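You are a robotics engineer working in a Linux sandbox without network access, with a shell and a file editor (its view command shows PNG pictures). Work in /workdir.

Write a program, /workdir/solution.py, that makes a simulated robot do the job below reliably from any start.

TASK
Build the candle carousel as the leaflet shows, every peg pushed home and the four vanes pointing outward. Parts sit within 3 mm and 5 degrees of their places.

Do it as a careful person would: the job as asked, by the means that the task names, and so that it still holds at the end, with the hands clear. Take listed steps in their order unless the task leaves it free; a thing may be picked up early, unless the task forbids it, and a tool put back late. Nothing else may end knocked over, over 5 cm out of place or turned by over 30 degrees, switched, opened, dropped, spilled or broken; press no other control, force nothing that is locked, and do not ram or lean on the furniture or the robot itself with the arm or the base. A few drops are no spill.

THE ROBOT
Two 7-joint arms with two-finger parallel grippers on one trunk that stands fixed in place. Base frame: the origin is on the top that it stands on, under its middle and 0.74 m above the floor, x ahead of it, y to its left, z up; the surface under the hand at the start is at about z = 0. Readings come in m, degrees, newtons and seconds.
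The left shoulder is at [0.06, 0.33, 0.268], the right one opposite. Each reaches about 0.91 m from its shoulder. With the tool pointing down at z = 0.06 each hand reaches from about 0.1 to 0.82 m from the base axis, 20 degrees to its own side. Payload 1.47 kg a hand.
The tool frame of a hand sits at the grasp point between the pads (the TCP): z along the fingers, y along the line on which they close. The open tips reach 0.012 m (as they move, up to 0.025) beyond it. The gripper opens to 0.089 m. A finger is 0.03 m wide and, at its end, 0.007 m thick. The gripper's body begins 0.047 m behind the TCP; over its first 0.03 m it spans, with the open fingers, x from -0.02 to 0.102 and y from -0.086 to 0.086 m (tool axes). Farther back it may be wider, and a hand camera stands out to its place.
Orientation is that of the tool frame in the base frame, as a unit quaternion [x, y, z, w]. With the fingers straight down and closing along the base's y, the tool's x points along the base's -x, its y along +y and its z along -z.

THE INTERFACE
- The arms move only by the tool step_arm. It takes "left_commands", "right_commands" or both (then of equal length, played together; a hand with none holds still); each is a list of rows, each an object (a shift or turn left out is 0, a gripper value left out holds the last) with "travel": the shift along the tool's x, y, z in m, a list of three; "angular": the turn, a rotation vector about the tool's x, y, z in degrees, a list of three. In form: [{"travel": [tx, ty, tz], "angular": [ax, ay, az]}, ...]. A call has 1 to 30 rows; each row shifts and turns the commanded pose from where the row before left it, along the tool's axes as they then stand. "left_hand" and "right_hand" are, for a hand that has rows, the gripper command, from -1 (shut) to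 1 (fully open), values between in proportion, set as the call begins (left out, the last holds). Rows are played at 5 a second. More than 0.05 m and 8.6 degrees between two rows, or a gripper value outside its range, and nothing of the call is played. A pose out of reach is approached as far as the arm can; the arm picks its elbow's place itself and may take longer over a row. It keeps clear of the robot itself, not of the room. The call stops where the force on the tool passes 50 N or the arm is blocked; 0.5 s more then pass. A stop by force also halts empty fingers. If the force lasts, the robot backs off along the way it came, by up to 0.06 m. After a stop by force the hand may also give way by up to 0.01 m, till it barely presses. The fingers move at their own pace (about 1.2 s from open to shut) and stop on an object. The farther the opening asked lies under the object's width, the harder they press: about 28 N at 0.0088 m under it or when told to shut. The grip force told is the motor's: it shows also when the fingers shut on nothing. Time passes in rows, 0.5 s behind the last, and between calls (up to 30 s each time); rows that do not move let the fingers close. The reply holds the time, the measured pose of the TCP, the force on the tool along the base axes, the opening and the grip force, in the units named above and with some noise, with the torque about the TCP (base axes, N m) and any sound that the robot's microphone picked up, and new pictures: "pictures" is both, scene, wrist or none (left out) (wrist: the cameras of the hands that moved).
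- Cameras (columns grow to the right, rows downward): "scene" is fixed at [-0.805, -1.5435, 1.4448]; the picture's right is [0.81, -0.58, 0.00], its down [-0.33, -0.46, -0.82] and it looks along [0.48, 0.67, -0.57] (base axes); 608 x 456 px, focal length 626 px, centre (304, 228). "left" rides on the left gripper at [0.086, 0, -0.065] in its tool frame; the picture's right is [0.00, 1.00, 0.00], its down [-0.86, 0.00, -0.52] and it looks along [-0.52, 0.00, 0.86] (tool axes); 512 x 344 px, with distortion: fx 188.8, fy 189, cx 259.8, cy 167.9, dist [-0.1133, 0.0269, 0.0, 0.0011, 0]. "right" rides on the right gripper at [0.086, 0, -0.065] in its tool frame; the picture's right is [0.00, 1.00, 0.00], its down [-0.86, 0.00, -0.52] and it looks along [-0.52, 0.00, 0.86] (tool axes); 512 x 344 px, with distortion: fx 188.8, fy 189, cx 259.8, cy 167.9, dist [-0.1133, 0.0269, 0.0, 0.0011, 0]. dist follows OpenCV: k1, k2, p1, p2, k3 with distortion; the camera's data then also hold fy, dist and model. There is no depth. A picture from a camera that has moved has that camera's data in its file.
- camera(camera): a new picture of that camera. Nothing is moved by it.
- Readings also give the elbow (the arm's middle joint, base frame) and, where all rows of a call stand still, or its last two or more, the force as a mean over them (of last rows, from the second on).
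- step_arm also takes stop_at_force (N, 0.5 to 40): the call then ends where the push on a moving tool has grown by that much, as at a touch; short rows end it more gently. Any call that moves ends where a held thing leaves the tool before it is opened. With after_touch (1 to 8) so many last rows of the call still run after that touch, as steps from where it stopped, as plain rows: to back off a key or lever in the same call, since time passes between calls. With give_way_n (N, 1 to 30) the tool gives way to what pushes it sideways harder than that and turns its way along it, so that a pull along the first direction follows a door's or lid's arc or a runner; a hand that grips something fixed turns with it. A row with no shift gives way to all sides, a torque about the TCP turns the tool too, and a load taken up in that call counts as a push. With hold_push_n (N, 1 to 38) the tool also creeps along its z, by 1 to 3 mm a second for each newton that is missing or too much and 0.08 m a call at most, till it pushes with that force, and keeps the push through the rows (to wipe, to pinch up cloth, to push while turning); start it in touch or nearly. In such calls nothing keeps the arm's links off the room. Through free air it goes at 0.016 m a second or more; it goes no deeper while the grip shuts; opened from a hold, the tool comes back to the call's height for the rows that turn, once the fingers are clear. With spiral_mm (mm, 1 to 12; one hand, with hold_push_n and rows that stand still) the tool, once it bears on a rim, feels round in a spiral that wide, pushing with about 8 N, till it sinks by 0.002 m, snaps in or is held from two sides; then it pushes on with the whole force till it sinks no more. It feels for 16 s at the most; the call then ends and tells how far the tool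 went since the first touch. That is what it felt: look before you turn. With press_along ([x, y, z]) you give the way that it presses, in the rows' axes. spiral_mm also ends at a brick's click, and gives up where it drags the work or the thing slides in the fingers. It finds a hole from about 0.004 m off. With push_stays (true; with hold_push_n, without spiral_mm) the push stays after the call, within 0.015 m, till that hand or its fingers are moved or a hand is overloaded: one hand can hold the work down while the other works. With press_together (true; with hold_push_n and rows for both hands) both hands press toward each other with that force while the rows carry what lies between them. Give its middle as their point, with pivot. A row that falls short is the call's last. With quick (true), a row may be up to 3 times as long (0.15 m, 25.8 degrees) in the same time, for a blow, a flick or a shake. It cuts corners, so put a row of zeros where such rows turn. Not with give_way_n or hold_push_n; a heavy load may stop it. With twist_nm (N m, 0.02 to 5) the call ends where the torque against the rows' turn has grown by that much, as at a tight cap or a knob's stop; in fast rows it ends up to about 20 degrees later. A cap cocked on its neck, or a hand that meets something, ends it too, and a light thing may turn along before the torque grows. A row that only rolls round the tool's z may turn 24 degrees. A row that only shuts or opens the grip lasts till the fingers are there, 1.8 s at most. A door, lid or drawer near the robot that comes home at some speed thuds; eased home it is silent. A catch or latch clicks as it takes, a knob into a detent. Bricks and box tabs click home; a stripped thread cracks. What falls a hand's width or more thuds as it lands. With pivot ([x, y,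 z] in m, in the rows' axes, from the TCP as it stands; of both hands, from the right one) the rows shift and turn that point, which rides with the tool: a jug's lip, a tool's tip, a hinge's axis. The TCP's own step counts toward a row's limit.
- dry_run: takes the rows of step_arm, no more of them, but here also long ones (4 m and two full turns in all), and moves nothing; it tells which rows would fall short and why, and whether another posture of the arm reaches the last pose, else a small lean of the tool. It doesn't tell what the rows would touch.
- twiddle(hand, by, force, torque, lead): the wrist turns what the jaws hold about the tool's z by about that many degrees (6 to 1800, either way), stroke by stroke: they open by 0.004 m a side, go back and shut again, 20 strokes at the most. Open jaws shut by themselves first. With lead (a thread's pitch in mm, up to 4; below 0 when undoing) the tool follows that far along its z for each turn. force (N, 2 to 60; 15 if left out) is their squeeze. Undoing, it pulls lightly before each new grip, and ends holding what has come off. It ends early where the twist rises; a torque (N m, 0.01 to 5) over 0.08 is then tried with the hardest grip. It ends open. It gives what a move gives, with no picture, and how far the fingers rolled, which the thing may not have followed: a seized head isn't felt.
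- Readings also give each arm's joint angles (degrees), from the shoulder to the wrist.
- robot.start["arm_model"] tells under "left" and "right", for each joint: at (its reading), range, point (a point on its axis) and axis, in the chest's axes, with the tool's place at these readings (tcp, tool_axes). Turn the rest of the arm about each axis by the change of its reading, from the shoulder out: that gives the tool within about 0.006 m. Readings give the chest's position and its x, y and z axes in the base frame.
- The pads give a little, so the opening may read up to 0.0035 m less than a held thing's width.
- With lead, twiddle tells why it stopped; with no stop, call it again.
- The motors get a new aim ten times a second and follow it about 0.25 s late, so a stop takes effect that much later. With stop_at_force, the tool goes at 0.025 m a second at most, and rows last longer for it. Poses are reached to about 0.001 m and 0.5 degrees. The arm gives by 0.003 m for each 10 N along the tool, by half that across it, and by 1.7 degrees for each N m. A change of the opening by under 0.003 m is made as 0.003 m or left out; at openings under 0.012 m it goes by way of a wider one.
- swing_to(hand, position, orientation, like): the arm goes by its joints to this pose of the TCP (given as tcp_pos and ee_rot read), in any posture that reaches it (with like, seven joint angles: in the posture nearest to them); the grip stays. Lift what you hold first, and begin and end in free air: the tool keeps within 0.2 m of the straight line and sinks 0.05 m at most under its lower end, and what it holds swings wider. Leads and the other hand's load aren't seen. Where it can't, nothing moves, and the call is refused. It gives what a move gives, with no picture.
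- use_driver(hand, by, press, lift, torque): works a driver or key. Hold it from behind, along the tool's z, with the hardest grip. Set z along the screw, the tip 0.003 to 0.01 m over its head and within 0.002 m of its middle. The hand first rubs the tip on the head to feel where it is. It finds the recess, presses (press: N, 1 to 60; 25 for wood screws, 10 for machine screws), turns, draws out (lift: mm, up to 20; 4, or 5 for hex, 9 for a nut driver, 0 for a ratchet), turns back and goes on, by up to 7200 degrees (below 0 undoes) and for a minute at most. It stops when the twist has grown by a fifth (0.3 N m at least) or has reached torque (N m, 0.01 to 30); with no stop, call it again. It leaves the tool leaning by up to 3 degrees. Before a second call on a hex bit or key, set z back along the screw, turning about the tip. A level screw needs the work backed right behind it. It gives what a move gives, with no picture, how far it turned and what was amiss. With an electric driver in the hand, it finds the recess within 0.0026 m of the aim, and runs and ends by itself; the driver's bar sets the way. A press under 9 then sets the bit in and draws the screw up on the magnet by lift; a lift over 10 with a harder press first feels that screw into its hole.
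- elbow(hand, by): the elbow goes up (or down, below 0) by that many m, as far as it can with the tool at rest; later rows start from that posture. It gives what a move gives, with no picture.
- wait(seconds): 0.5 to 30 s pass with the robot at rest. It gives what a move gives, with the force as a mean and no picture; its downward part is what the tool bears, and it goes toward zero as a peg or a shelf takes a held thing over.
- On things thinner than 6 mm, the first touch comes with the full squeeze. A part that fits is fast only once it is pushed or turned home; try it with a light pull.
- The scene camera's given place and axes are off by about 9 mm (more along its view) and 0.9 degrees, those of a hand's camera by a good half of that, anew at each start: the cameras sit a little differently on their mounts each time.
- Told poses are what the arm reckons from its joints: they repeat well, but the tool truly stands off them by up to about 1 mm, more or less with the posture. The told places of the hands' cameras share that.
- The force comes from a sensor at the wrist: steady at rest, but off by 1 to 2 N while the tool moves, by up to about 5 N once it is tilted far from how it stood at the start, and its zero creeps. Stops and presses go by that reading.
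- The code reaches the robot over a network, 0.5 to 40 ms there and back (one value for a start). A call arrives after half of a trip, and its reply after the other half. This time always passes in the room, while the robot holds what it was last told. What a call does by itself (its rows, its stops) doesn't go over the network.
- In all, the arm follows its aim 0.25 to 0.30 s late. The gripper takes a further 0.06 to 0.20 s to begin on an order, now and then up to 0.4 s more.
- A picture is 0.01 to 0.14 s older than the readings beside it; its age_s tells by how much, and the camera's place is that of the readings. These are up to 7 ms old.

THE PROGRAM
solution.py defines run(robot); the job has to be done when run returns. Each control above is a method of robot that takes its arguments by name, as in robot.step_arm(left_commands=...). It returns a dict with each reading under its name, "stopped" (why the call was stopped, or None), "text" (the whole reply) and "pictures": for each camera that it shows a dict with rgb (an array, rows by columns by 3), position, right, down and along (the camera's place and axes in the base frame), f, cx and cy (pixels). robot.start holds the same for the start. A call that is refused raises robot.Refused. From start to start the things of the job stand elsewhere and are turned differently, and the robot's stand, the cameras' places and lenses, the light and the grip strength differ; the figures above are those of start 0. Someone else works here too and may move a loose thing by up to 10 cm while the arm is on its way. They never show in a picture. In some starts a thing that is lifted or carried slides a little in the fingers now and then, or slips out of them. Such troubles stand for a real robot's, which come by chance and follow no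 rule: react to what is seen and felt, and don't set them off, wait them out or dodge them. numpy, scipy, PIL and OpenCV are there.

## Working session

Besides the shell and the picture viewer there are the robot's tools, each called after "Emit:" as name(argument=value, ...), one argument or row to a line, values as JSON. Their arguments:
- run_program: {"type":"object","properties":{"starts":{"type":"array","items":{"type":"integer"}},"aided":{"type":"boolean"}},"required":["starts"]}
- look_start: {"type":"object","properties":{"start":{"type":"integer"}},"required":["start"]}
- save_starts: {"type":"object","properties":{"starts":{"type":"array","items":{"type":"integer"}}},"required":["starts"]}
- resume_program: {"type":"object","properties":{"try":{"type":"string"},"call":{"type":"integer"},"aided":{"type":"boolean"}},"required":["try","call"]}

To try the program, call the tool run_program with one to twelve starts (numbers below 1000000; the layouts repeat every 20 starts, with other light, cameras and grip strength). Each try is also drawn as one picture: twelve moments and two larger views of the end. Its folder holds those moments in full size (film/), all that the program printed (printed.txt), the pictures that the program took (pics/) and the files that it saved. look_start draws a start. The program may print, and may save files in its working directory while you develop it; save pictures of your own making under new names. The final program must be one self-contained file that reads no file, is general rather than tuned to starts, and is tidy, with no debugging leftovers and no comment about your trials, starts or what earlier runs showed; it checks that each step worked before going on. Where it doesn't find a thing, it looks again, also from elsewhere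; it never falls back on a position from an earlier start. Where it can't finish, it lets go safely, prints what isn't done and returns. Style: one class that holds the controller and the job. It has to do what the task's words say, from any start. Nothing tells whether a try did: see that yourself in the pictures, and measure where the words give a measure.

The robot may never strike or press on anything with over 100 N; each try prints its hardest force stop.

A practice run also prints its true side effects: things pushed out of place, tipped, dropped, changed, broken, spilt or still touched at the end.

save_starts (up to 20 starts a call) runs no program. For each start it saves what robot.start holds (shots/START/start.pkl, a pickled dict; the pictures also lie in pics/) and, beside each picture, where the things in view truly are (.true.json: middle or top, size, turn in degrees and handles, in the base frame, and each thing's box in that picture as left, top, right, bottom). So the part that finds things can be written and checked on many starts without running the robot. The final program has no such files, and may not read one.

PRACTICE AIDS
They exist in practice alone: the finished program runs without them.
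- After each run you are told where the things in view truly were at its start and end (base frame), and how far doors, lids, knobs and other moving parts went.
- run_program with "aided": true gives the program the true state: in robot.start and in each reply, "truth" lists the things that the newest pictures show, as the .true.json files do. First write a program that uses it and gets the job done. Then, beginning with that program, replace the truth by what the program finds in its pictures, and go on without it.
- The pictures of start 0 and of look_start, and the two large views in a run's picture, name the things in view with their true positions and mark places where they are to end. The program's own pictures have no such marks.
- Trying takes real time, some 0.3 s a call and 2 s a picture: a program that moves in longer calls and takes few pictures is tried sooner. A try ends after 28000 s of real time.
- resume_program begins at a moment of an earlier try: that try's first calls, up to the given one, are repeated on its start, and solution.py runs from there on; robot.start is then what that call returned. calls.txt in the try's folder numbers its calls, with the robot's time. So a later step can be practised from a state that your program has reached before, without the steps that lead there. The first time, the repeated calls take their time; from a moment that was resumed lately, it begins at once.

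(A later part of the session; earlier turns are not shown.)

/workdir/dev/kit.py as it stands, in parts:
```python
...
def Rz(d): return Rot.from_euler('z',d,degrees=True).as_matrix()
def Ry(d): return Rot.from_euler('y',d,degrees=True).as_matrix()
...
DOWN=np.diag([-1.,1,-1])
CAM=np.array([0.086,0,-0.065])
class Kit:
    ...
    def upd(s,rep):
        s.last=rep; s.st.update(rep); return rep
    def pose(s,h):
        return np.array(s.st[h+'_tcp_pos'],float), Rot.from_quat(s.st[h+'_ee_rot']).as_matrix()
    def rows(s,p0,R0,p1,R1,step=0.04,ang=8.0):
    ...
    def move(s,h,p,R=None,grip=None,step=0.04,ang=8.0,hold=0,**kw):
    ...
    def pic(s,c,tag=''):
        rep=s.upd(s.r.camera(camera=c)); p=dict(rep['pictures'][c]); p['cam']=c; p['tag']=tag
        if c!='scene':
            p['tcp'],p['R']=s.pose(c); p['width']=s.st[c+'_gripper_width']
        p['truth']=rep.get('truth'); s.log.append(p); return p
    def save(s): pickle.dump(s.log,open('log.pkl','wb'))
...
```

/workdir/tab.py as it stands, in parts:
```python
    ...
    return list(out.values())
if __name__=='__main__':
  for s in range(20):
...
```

View /workdir/pics/a.png

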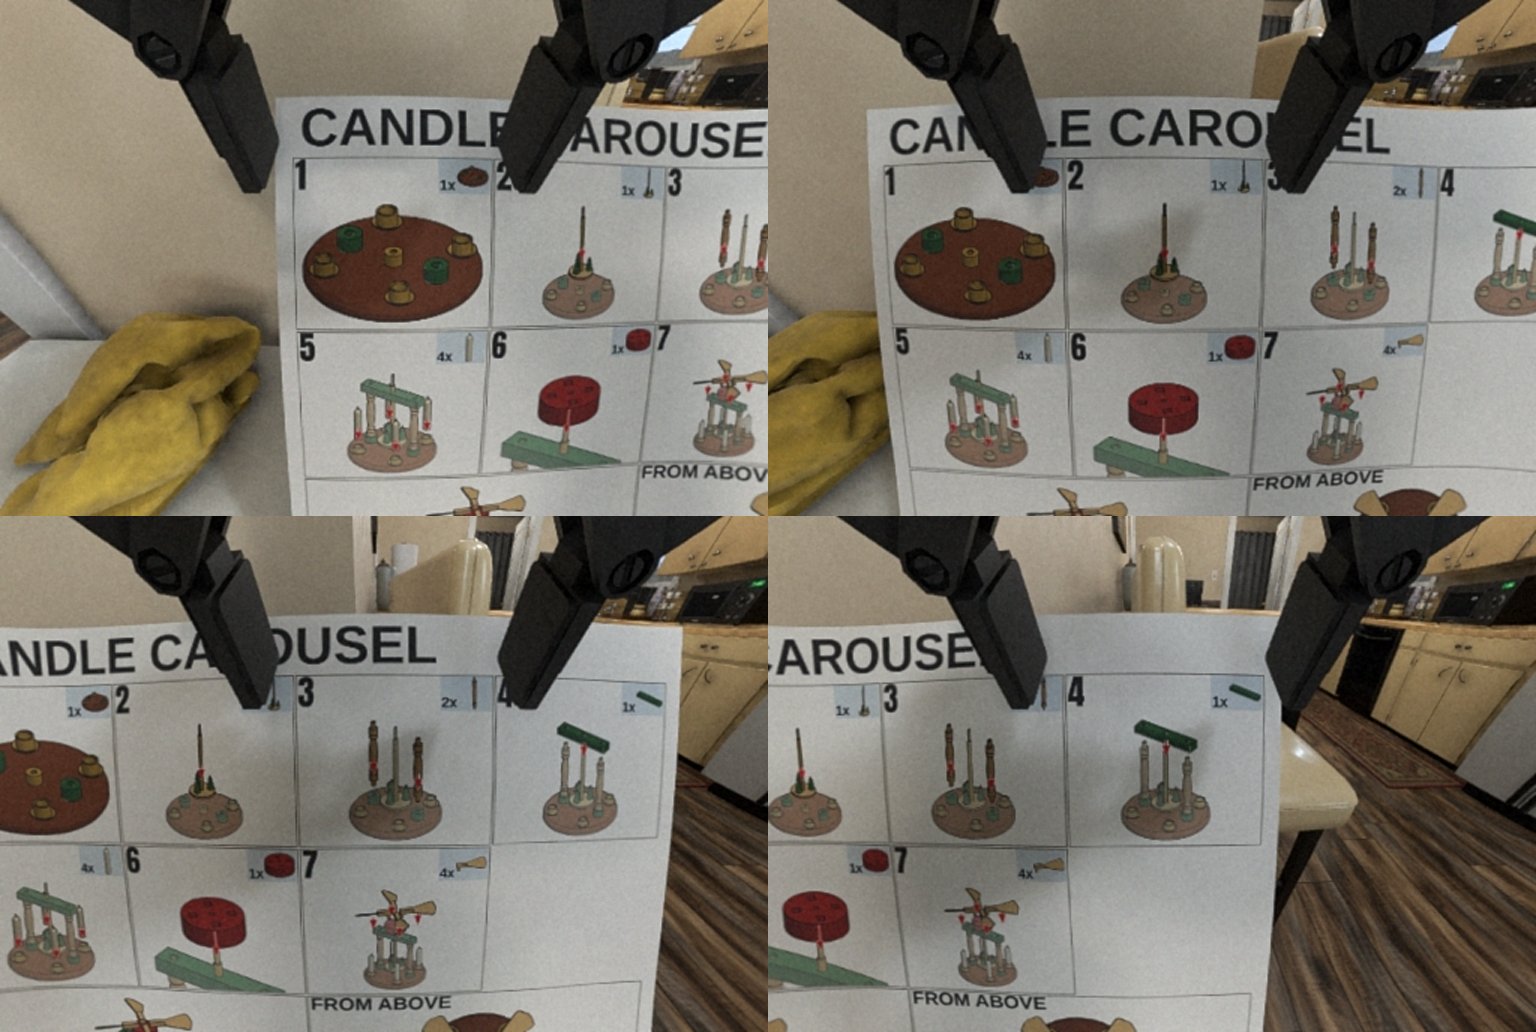

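View /workdir/pics/b.png

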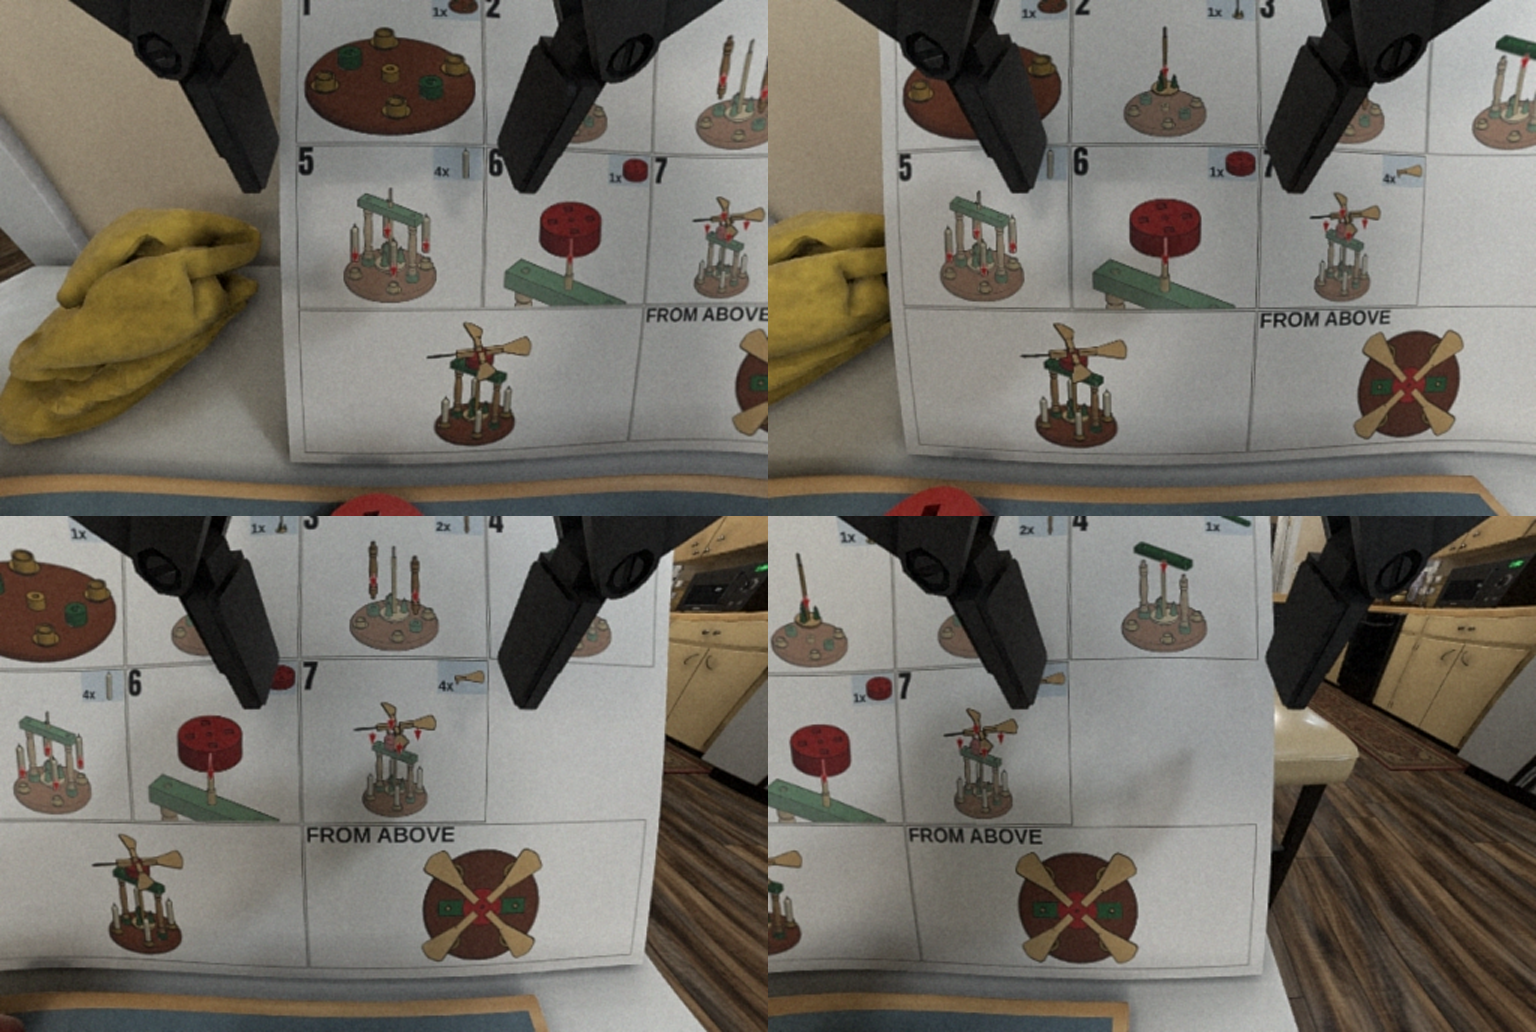

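View /workdir/runs/003_start1/film.png

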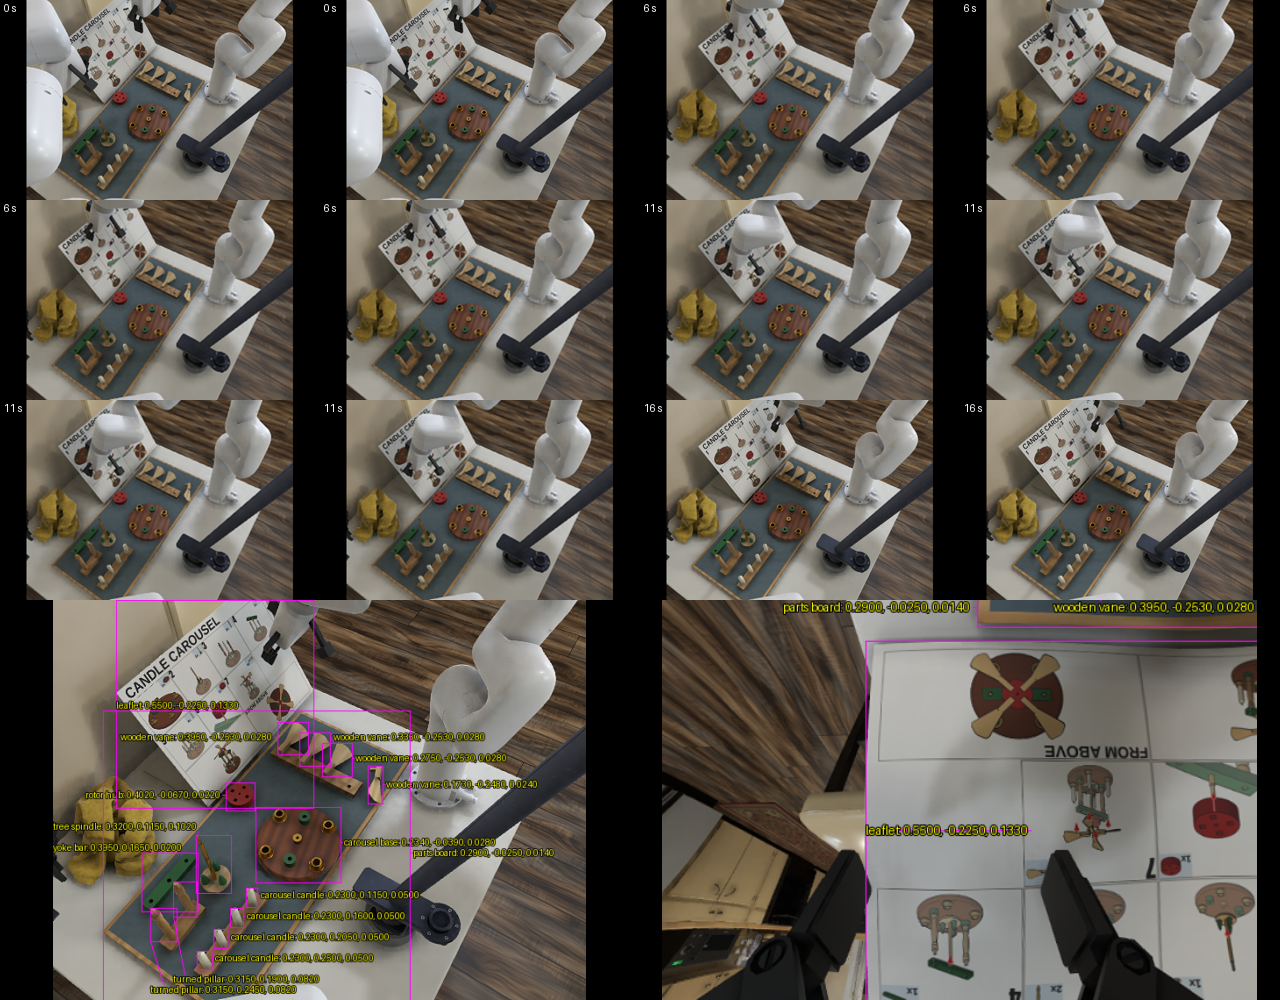

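```bash
cd /workdir; cat >> dev/kit.py <<'E'
    def aim(s,h,target,dist,yaw=0,pitch=0,tag='',safe=None,off=0):
        """tool = Rz(yaw) Ry(-pitch) DOWN; the target on the camera's axis (off: degrees away from the fingers)"""
        R=Rz(yaw)@Ry(-pitch)@DOWN
        a=np.radians(31.1-off)
        d=R@np.array([-np.sin(a),0,np.cos(a)])
        p=np.array(target)-d*dist-R@CAM
        if safe:
            p0,R0=s.pose(h)
            s.move(h,[p0[0],p0[1],max(safe,p0[2])]); s.move(h,[p[0],p[1],max(safe,p[2])],R)
        s.move(h,p,R,hold=1); return s.pic(h,tag)
E
cat > dev/e2.py <<'E'
import sys; sys.path.insert(0,'/workdir/dev')
from kit import *
def run(robot):
    k=Kit(robot)
    k.move('left',[0.35,0.4,0.35],DOWN)
    k.move('right',[0.3,-0.1,0.3],DOWN)
    B=[0.293,-0.014,0.035]
    k.aim('right',B,0.17,0,-15,'base',off=10)
    k.aim('right',B,0.17,60,0,'base',off=5)
    k.aim('right',B,0.17,60,35,'base',off=5)
    k.aim('right',[0.44,-0.09,0.03],0.125,20,-15,'hub',safe=0.25,off=15)
    k.aim('right',[0.325,-0.203,0.03],0.13,0,-15,'vane',safe=0.2,off=15)
    k.aim('right',[0.325,-0.203,0.03],0.14,0,35,'vane',off=15)
    k.aim('right',[0.325,-0.203,0.03],0.14,90,35,'vane',safe=0.15,off=15)
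    k.aim('right',[0.157,-0.198,0.01],0.13,90,-10,'lvane',safe=0.15,off=15)
    k.aim('right',[0.157,-0.198,0.01],0.13,150,20,'lvane',safe=0.15,off=15)
    k.move('right',[0.3,-0.35,0.3],DOWN)
    k.aim('left',[0.431,0.007,0.05],0.2,-90,45,'spindle',safe=0.3,off=15)
    k.aim('left',[0.431,0.007,0.15],0.16,-90,55,'spindle',off=0)
    k.aim('left',[0.426,0.198,0.02],0.14,-90,0,'yoke',safe=0.3,off=-10) if 0 else None
    k.aim('left',[0.365,0.267,0.08],0.22,0,40,'pillars',safe=0.3,off=25)
    k.aim('left',[0.28,0.23,0.05],0.17,0,10,'candles',safe=0.3,off=15)
    k.save()
E
cp dev/e2.py solution.py
cat > dev/show.py <<'E'
import pickle,cv2,numpy as np,sys
def sheet(ims,cols,name):
    h=max(i.shape[0] for i in ims); w=max(i.shape[1] for i in ims)
    rows=-(-len(ims)//cols); S=np.zeros((rows*h,cols*w,3),np.uint8)
    for i,m in enumerate(ims): S[i//cols*h:i//cols*h+m.shape[0],i%cols*w:i%cols*w+m.shape[1]]=m
    cv2.imwrite(name,S)
if __name__=='__main__':
    L=pickle.load(open(sys.argv[1]+'/log.pkl','rb'))
    sc=float(sys.argv[2]); cols=int(sys.argv[3]); idx=[int(a) for a in sys.argv[4:]] or range(len(L))
    ims=[]
    for i in idx:
        p=L[i]; m=p['rgb'][:,:,::-1] if p['cam']=='scene' else p['rgb'][::-1,::-1,::-1]
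        m=cv2.resize(m,None,fx=sc,fy=sc,interpolation=cv2.INTER_CUBIC)
        cv2.putText(m,f"{i} {p['tag']}",(5,15),0,0.5,(0,255,255),1); ims.append(m)
    sheet(ims,cols,'/workdir/pics/a.png')
E
```

```text
(no output)
```

Emit:
run_program(
  starts=[9],
)

```text
start 9: the program ran to its end; ended at 52 s after 45 calls; force stops 0; side effects: none; picture: runs/004_start9/film.png
truly, at the start (base frame, m): carousel base middle [0.293, -0.014, 0.028], turned 89.0 degrees; tree spindle middle [0.431, 0.007, 0.102], turned 110.0 degrees; turned pillar middle [0.365, 0.24, 0.082], turned -90.0 degrees; turned pillar middle [0.365, 0.295, 0.082], turned -90.0 degrees; yoke bar middle [0.426, 0.198, 0.02], turned -73.0 degrees; rotor hub middle [0.44, -0.09, 0.022], turned -90.0 degrees; wooden vane middle [0.157, -0.198, 0.007], turned -105.0 degrees; wooden vane middle [0.325, -0.203, 0.028], turned -90.0 degrees; wooden vane middle [0.385, -0.203, 0.028], turned -90.0 degrees; wooden vane middle [0.445, -0.203, 0.028], turned -90.0 degrees; carousel candle middle [0.28, 0.165, 0.05], turned -90.0 degrees; carousel candle middle [0.28, 0.21, 0.05], turned -90.0 degrees; carousel candle middle [0.28, 0.255, 0.05], turned -90.0 degrees; carousel candle middle [0.28, 0.3, 0.05], turned -90.0 degrees; leaflet middle [0.6, -0.175, 0.133], turned -90.0 degrees; parts board middle [0.34, 0.025, 0.014], turned -90.0 degrees
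truly, at the end (base frame, m): carousel base middle [0.293, -0.014, 0.028], turned 89.0 degrees; tree spindle middle [0.431, 0.007, 0.102], turned 110.0 degrees; turned pillar middle [0.365, 0.24, 0.082], turned -90.0 degrees; turned pillar middle [0.365, 0.295, 0.082], turned -90.0 degrees; yoke bar middle [0.426, 0.198, 0.02], turned -73.0 degrees; rotor hub middle [0.44, -0.09, 0.022], turned -90.0 degrees; wooden vane middle [0.107, -0.115, 0.012], turned -110.0 degrees; wooden vane middle [0.325, -0.203, 0.028], turned -90.0 degrees; wooden vane middle [0.385, -0.203, 0.028], turned -90.0 degrees; wooden vane middle [0.445, -0.203, 0.028], turned -90.0 degrees; carousel candle middle [0.28, 0.165, 0.05], turned -90.0 degrees; carousel candle middle [0.28, 0.21, 0.05], turned -90.0 degrees; carousel candle middle [0.28, 0.255, 0.05], turned -90.0 degrees; carousel candle middle [0.28, 0.3, 0.05], turned -90.0 degrees; parts board middle [0.34, 0.025, 0.014], turned -90.0 degrees; yellow t-shirt middle [0.624, 0.186, 0.035], its own corners (two of the hem, then the upper outer ends) [[0.648, 0.126, 0.001], [0.601, 0.177, 0.001], [0.635, 0.292, 0.001], [0.663, 0.211, 0.001]], the middle of its top edge [0.645, 0.202, 0.077], 17% lying open
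```

```bash
cd /workdir; cat runs/004_start9/printed.txt; python3 dev/show.py runs/004_start9 1.5 2 0 1 2 3 4 5; cp pics/a.png pics/b.png;  python3 dev/show.py runs/004_start9 1.5 2 6 7 8 9 10 11
```

```text
(no output)
```

View /workdir/pics/b.png

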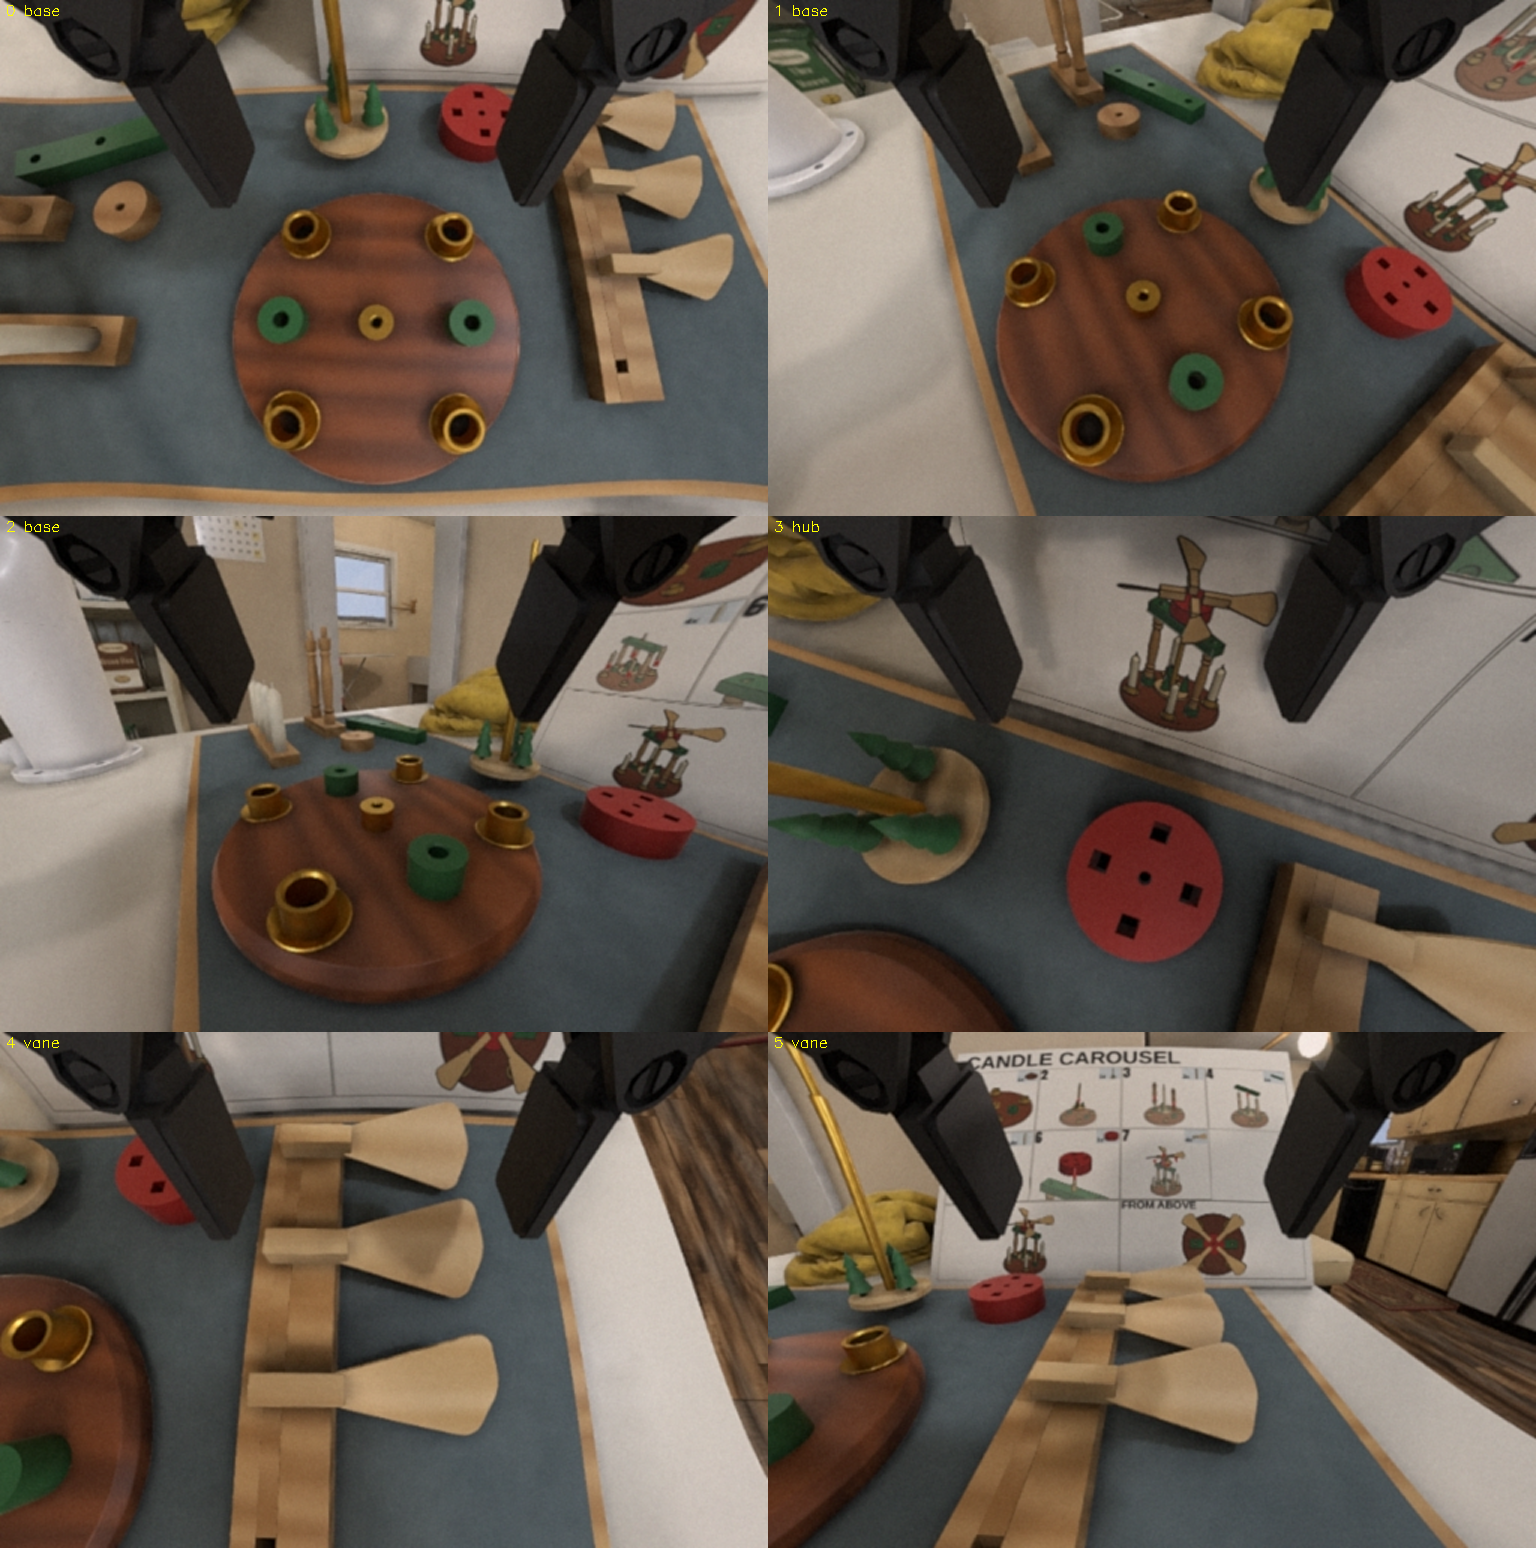

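View /workdir/pics/a.png

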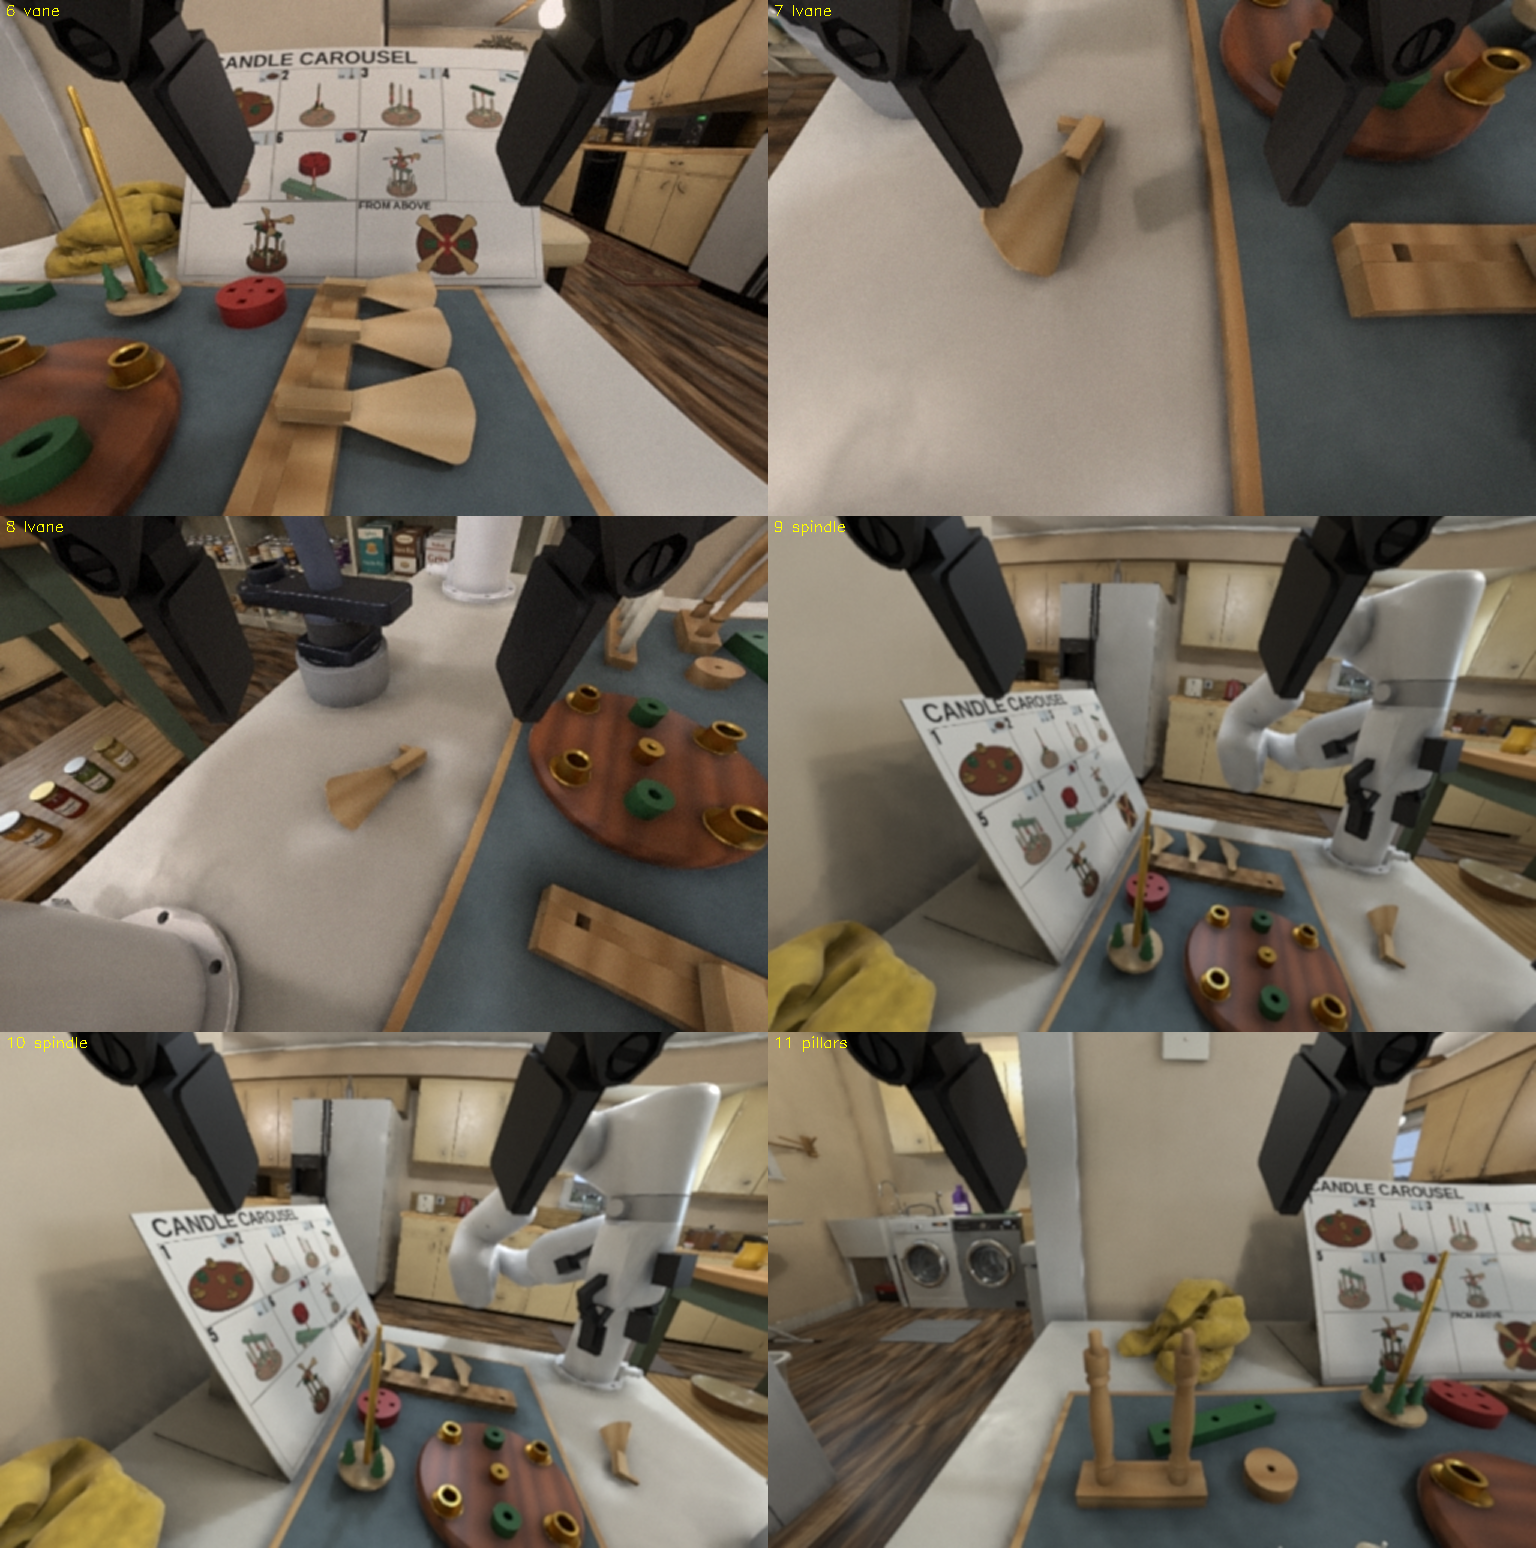

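```bash
cd /workdir; cat > dev/t1.py <<'E'
import pickle,numpy as np
from scipy.spatial.transform import Rotation as Rot
np.set_printoptions(precision=2,suppress=True,linewidth=150)
for run in ('003_start1','004_start9'):
  for p in pickle.load(open(f'runs/{run}/log.pkl','rb')):
    Rc=np.array([p['right'],p['down'],p['along']]).T
    print(p['cam'],p['tcp']*1000,1000*p['R'].T@(p['position']-p['tcp']),Rot.from_matrix(p['R'].T@Rc).as_euler('zyx',degrees=True),p['age_s'])
for s in range(6):
    d=pickle.load(open(f'shots/{s}/start.pkl','rb'))
    for h in('left','right'):
        p=d['pictures'][h];R=Rot.from_quat(d[h+'_ee_rot']).as_matrix();Rc=np.array([p['right'],p['down'],p['along']]).T
        print(s,h,1000*R.T@(p['position']-d[h+'_tcp_pos']),Rot.from_matrix(R.T@Rc).as_euler('zyx',degrees=True))
E
python3 dev/t1.py; cat runs/004_start9/calls.txt | tr '\n' ';'
```

```text
right [547.8 -69.7 255.2] [ 85.61   0.12 -63.84] [ 90.03 -31.12   0.03] 0.042
right [ 547.3 -169.1  255.2] [ 85.11   0.06 -64.21] [ 90.05 -31.15   0.12] 0.018
right [ 547.4 -270.4  255.6] [ 85.3   -0.09 -64.42] [ 90.02 -31.09  -0.03] 0.037
right [ 547.9 -370.1  255.4] [ 85.02   0.11 -64.06] [ 89.98 -31.07   0.02] 0.047
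right [491.7 -71.  175.5] [ 85.15  -0.21 -64.  ] [ 89.91 -31.1   -0.13] 0.041
right [ 492.5 -168.3  175.8] [ 85.42  -0.02 -64.03] [ 89.98 -31.01   0.01] 0.041
right [ 491.4 -270.1  174.8] [ 85.29   0.1  -64.3 ] [ 90.   -31.03   0.01] 0.017
right [ 492.  -370.   175.7] [ 85.12  -0.01 -64.05] [ 90.01 -31.1   -0.06] 0.036
right [340.  -13.8 118.4] [ 86.93   0.47 -64.67] [ 89.95 -31.18   0.03] 0.035
right [299.6  -4.1 123.1] [ 86.12   0.98 -64.42] [ 89.98 -31.18   0.01] 0.037
right [272.1 -50.  113.1] [ 86.21   0.94 -64.5 ] [ 89.89 -31.19  -0.08] 0.042
right [500.8 -68.   70.5] [ 86.75   0.95 -64.27] [ 90.01 -31.16   0.07] 0.039
right [ 388.2 -202.7   74.7] [ 87.09   0.8  -64.52] [ 90.03 -31.12   0.12] 0.036
right [ 323.8 -202.1  114.2] [ 86.91   0.54 -65.05] [ 89.93 -31.13  -0.02] 0.027
right [ 324.2 -202.7  150. ] [ 86.85   0.78 -65.  ] [ 89.91 -31.21   0.06] 0.019
right [ 156.3 -138.2   60.4] [ 85.84   0.7  -64.69] [ 89.97 -31.14   0.05] 0.018
right [ 143.8 -161.   150.7] [ 85.37   0.31 -64.64] [ 89.94 -31.05   0.02] 0.037
left [417.6 121.3 306.2] [ 86.85   0.07 -64.86] [ 90.03 -31.17  -0.02] 0.036
left [417.2 119.  305. ] [ 87.01   0.31 -64.75] [ 90.05 -31.18  -0.03] 0.036
left [314.2 267.1 237.7] [ 86.46   0.72 -64.81] [ 89.97 -31.15   0.04] 0.027
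left [302.2 230.5 153.3] [ 86.53   0.57 -64.48] [ 89.98 -31.25  -0.  ] 0.044
0 left [ 86.3   -0.97 -64.5 ] [ 90.09 -31.05   0.06]
0 right [ 84.9  -0.7 -64.8] [ 90.07 -31.08   0.08]
1 left [ 86.07  -0.63 -64.47] [ 90.   -31.09  -0.1 ]
1 right [ 85.17  -0.2  -64.67] [ 89.92 -31.08  -0.06]
2 left [ 86.9   0.5 -64.6] [ 90.06 -31.08  -0.04]
2 right [ 87.7   -0.03 -64.7 ] [ 90.04 -31.16  -0.09]
3 left [ 87.2  -0.3 -64.4] [ 90.03 -31.22  -0.01]
3 right [ 86.7  -1.5 -64.9] [ 90.01 -31.18  -0.03]
4 left [ 87.14  -0.37 -64.55] [ 90.06 -31.06  -0.02]
4 right [ 87.1   -1.54 -64.6 ] [ 90.08 -31.11   0.06]
5 left [ 86.    -0.39 -64.3 ] [ 90.06 -31.18   0.02]
5 right [ 85.3  -0.2 -64.8] [ 90.02 -31.17  -0.03]
1 2.6 s step_arm;2 3.5 s step_arm;3 5.5 s step_arm;4 5.5 s camera;5 9.7 s step_arm;6 9.7 s camera;7 11.4 s step_arm;8 11.5 s camera;9 13.9 s step_arm;10 16.2 s step_arm;11 18.8 s step_arm;12 18.8 s camera;13 20.3 s step_arm;14 21.8 s step_arm;15 23.4 s step_arm;16 23.4 s camera;17 25.8 s step_arm;18 25.9 s camera;19 26.6 s step_arm;20 27.4 s step_arm;21 28.1 s step_arm;22 28.1 s camera;23 28.9 s step_arm;24 32.3 s step_arm;25 33.7 s step_arm;26 33.7 s camera;27 34.8 s step_arm;28 36.6 s step_arm;29 37.3 s step_arm;30 37.4 s camera;31 38.1 s step_arm;32 39.6 s step_arm;33 42.6 s step_arm;34 43.4 s step_arm;35 43.4 s camera;36 44.1 s step_arm;37 44.1 s camera;38 44.9 s step_arm;39 47.5 s step_arm;40 48.6 s step_arm;41 48.6 s camera;42 49.6 s step_arm;43 50.9 s step_arm;44 52.5 s step_arm;45 52.5 s camera;
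```

```bash
cd /workdir; python3 - <<'E'
s=open('dev/kit.py').read()
s=s.replace("""        return rep
    def grip""","""        p1,R1=s.pose(h)
        if not kw and (np.linalg.norm(p1-p)>0.004 or Rot.from_matrix(R1.T@R).magnitude()>0.02): print('SHORT',h,np.array(p),p1,s.notes(rep),s.st[h+'_joint angles'] if h+'_joint angles' in s.st else '')
        return rep
    def notes(s,rep):
        keep=[]
        for l in rep['text'].split('\\n'):
            if l.split(':')[0].split('_')[0] in('left','right','t') and 'joint' not in l or l.startswith(('chest','pictures')): continue
            keep.append(l)
        return ' | '.join(keep)
    def grip""")
s=s.replace("p['truth']=rep.get('truth');","p['truth']=rep.get('truth'); p['text']=s.st.get('mtext');")
s=s.replace("s.last=rep; s.st.update(rep); return rep","s.last=rep; s.st.update(rep)\n        if 'joint' in rep['text']: s.st['mtext']=rep['text']\n        return rep")
open('dev/kit.py','w').write(s)
E
cat > dev/e3.py <<'E'
import sys; sys.path.insert(0,'/workdir/dev')
from kit import *
def run(robot):
    k=Kit(robot)
    B=[0.325,0.025,0.035]
    for h,o,sg in (('right','left',-1),('left','right',1)):
        k.move(o,[0.3,-sg*0.42,0.35],Rz(-sg*0)@DOWN)
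        k.move(h,[0.33,sg*0.05,0.3],DOWN)
        for yaw in (0,45,90,135,180,225):
            y=sg*yaw
            k.aim(h,B,0.32,y,-15,'hi%d'%y,off=10)
            print(h,y,k.st['mtext'].split(h+'_joint angles:')[1].split('\n')[0])
        for yaw in (180,135,90,45,0):
            y=sg*yaw
            k.move(h,k.pose(h)[0],Rz(y)@DOWN)
        if h=='right':
            for y,pt,d in ((0,-15,0.17),(0,20,0.2),(45,20,0.2),(-40,-5,0.2)):
                k.aim(h,B,d,y,pt,'base',off=10)
            k.move(h,[0.3,-0.05,0.28],DOWN)
        else:
            k.move(h,[0.13,0.1,0.26],Rz(0)@DOWN)
        k.move(h,[0.2,sg*0.12,0.26],Rz(sg*90)@DOWN)
        k.move(h,[0.14,sg*0.1,0.1])
        for w in (0.089,0.06,0.03,0.01,0.0):
            k.grip(h,w); k.pic(h,'w%.3f'%w)
        k.grip(h,0.089)
        k.move(h,[0.2,sg*0.12,0.3]); k.move(h,[0.3,sg*0.2,0.33],DOWN)
    print(k.last['text'],list(k.last))
    k.save()
E
cp dev/e3.py solution.py
```

```text
(no output)
```

Emit:
run_program(
  starts=[5],
  aided=true,
)

```text
start 5: the program ran to its end; ended at 94 s after 78 calls; force stops 0; side effects: none; picture: runs/005_start5/film.png
truly, at the start (base frame, m): carousel base middle [0.325, 0.025, 0.028], turned -90.0 degrees; tree spindle middle [0.37, 0.165, 0.102], turned -90.0 degrees; turned pillar middle [0.365, 0.24, 0.082], turned -90.0 degrees; turned pillar middle [0.365, 0.295, 0.082], turned -90.0 degrees; yoke bar middle [0.445, 0.215, 0.02], turned -90.0 degrees; rotor hub middle [0.44, -0.09, 0.022], turned -90.0 degrees; wooden vane middle [0.134, -0.174, 0.011], turned 141.0 degrees; wooden vane middle [0.325, -0.203, 0.028], turned -90.0 degrees; wooden vane middle [0.385, -0.203, 0.028], turned -90.0 degrees; wooden vane middle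 [0.445, -0.203, 0.028], turned -90.0 degrees; carousel candle middle [0.28, 0.165, 0.05], turned -90.0 degrees; carousel candle middle [0.28, 0.21, 0.05], turned -90.0 degrees; carousel candle middle [0.28, 0.255, 0.05], turned -90.0 degrees; carousel candle middle [0.28, 0.3, 0.05], turned -90.0 degrees; leaflet middle [0.6, -0.175, 0.133], turned -90.0 degrees; parts board middle [0.34, 0.025, 0.014], turned -90.0 degrees
truly, at the end (base frame, m): carousel base middle [0.325, 0.025, 0.028], turned -90.0 degrees; tree spindle middle [0.37, 0.165, 0.102], turned -90.0 degrees; turned pillar middle [0.365, 0.24, 0.082], turned -90.0 degrees; turned pillar middle [0.365, 0.295, 0.082], turned -90.0 degrees; yoke bar middle [0.445, 0.215, 0.02], turned -90.0 degrees; rotor hub middle [0.44, -0.09, 0.022], turned -90.0 degrees; wooden vane middle [0.134, -0.174, 0.011], turned 141.0 degrees; wooden vane middle [0.325, -0.203, 0.028], turned -90.0 degrees; wooden vane middle [0.385, -0.203, 0.028], turned -90.0 degrees; wooden vane middle [0.445, -0.203, 0.028], turned -90.0 degrees; carousel candle middle [0.28, 0.165, 0.05], turned -90.0 degrees; carousel candle middle [0.28, 0.21, 0.05], turned -90.0 degrees; carousel candle middle [0.28, 0.255, 0.05], turned -90.0 degrees; carousel candle middle [0.28, 0.3, 0.05], turned -90.0 degrees; parts board middle [0.34, 0.025, 0.014], turned -90.0 degrees; yellow t-shirt middle [0.624, 0.186, 0.035], its own corners (two of the hem, then the upper outer ends) [[0.648, 0.126, 0.001], [0.601, 0.177, 0.001], [0.635, 0.292, 0.001], [0.663, 0.21, 0.001]], the middle of its top edge [0.645, 0.202, 0.077], 17% lying open
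right 0  [50.8, 6.2, -6.5, 101.9, 11.2, 83.0, -138.1]
right -45  [48.6, -6.8, -6.5, 118.7, 15.1, 69.7, -98.7]
right -90  [43.9, -19.6, 1.6, 133.5, 13.3, 55.9, -50.8]
right -135  [36.8, -24.7, 16.3, 137.9, 6.1, 51.1, 4.3]
right -180  [24.6, -19.5, 34.5, 129.5, -1.9, 58.5, 59.1]
right -225  [16.2, -2.7, 47.3, 112.5, -12.8, 74.5, 112.6]
left 0  [87.6, -0.8, -47.0, 109.8, 9.3, 82.4, -141.8]
left 45  [83.4, -18.1, -42.1, 124.8, 3.2, 69.6, -93.0]
left 90  [69.9, -29.9, -26.0, 139.1, -2.6, 57.4, -43.1]
left 135  [55.9, -32.2, -5.1, 144.1, -5.4, 53.3, 8.8]
left 180  [45.6, -25.1, 12.0, 137.0, -8.6, 59.5, 60.7]
left 225  [36.7, -11.5, 22.8, 122.0, -10.7, 72.5, 107.4]
t: 93.7
left_tcp_pos: [0.3001, 0.2001, 0.3305]
left_ee_rot: [0.002, 1.0, 0.001, -0.003]
left_ft_force: [-0.2, 0.2, -0.2]
left_moment: [-0.04, -0.02, 0.01]
left_gripper_width: 0.0888
left_gripper_force: 0.1
left_joint angles: [57.3, -43.4, -19.0, 133.9, -12.7, 88.1, -136.5]
left_elbow: [-0.015, 0.4781, 0.5149]
right_tcp_pos: [0.2984, -0.4198, 0.3513]
right_ee_rot: [0.003, 1.0, -0.003, 0.0]
right_ft_force: [-0.1, -0.2, -0.4]
right_moment: [0.03, -0.02, 0.0]
right_gripper_width: 0.0885
right_gripper_force: 0.1
right_joint angles: [41.4, -58.4, -32.0, 130.5, -27.9, 102.1, -162.7]
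right_elbow: [-0.0911, -0.5012, 0.459]
left joints allow a turn about the tool's z of: [120.0, -360.0]
chest position: [-0.0, 0.0001, 0.2679]
chest axes: [[1.0, 0.0, 0.0], [0.0, 1.0, 0.0], [0.0, 0.0, 1.0]] ['stopped', 'text', 't', 'left_tcp_pos', 'left_ee_rot', 'left_ft_force', 'left_moment', 'left_gripper_width', 'left_gripper_force', 'left_joint angles', 'left_elbow', 'right_tcp_pos', 'right_ee_rot', 'right_ft_force', 'right_moment', 'right_gripper_width', 'right_gripper_force', 'right_joint angles', 'right_elbow', "left joints allow a turn about the tool's z of", 'chest position', 'chest axes', 'truth', 'pictures']
```

```bash
cd /workdir; python3 dev/show.py runs/005_start5 1 3 0 2 4 6 7 8 10 12 14 15 17 21
```

```text
(no output)
```

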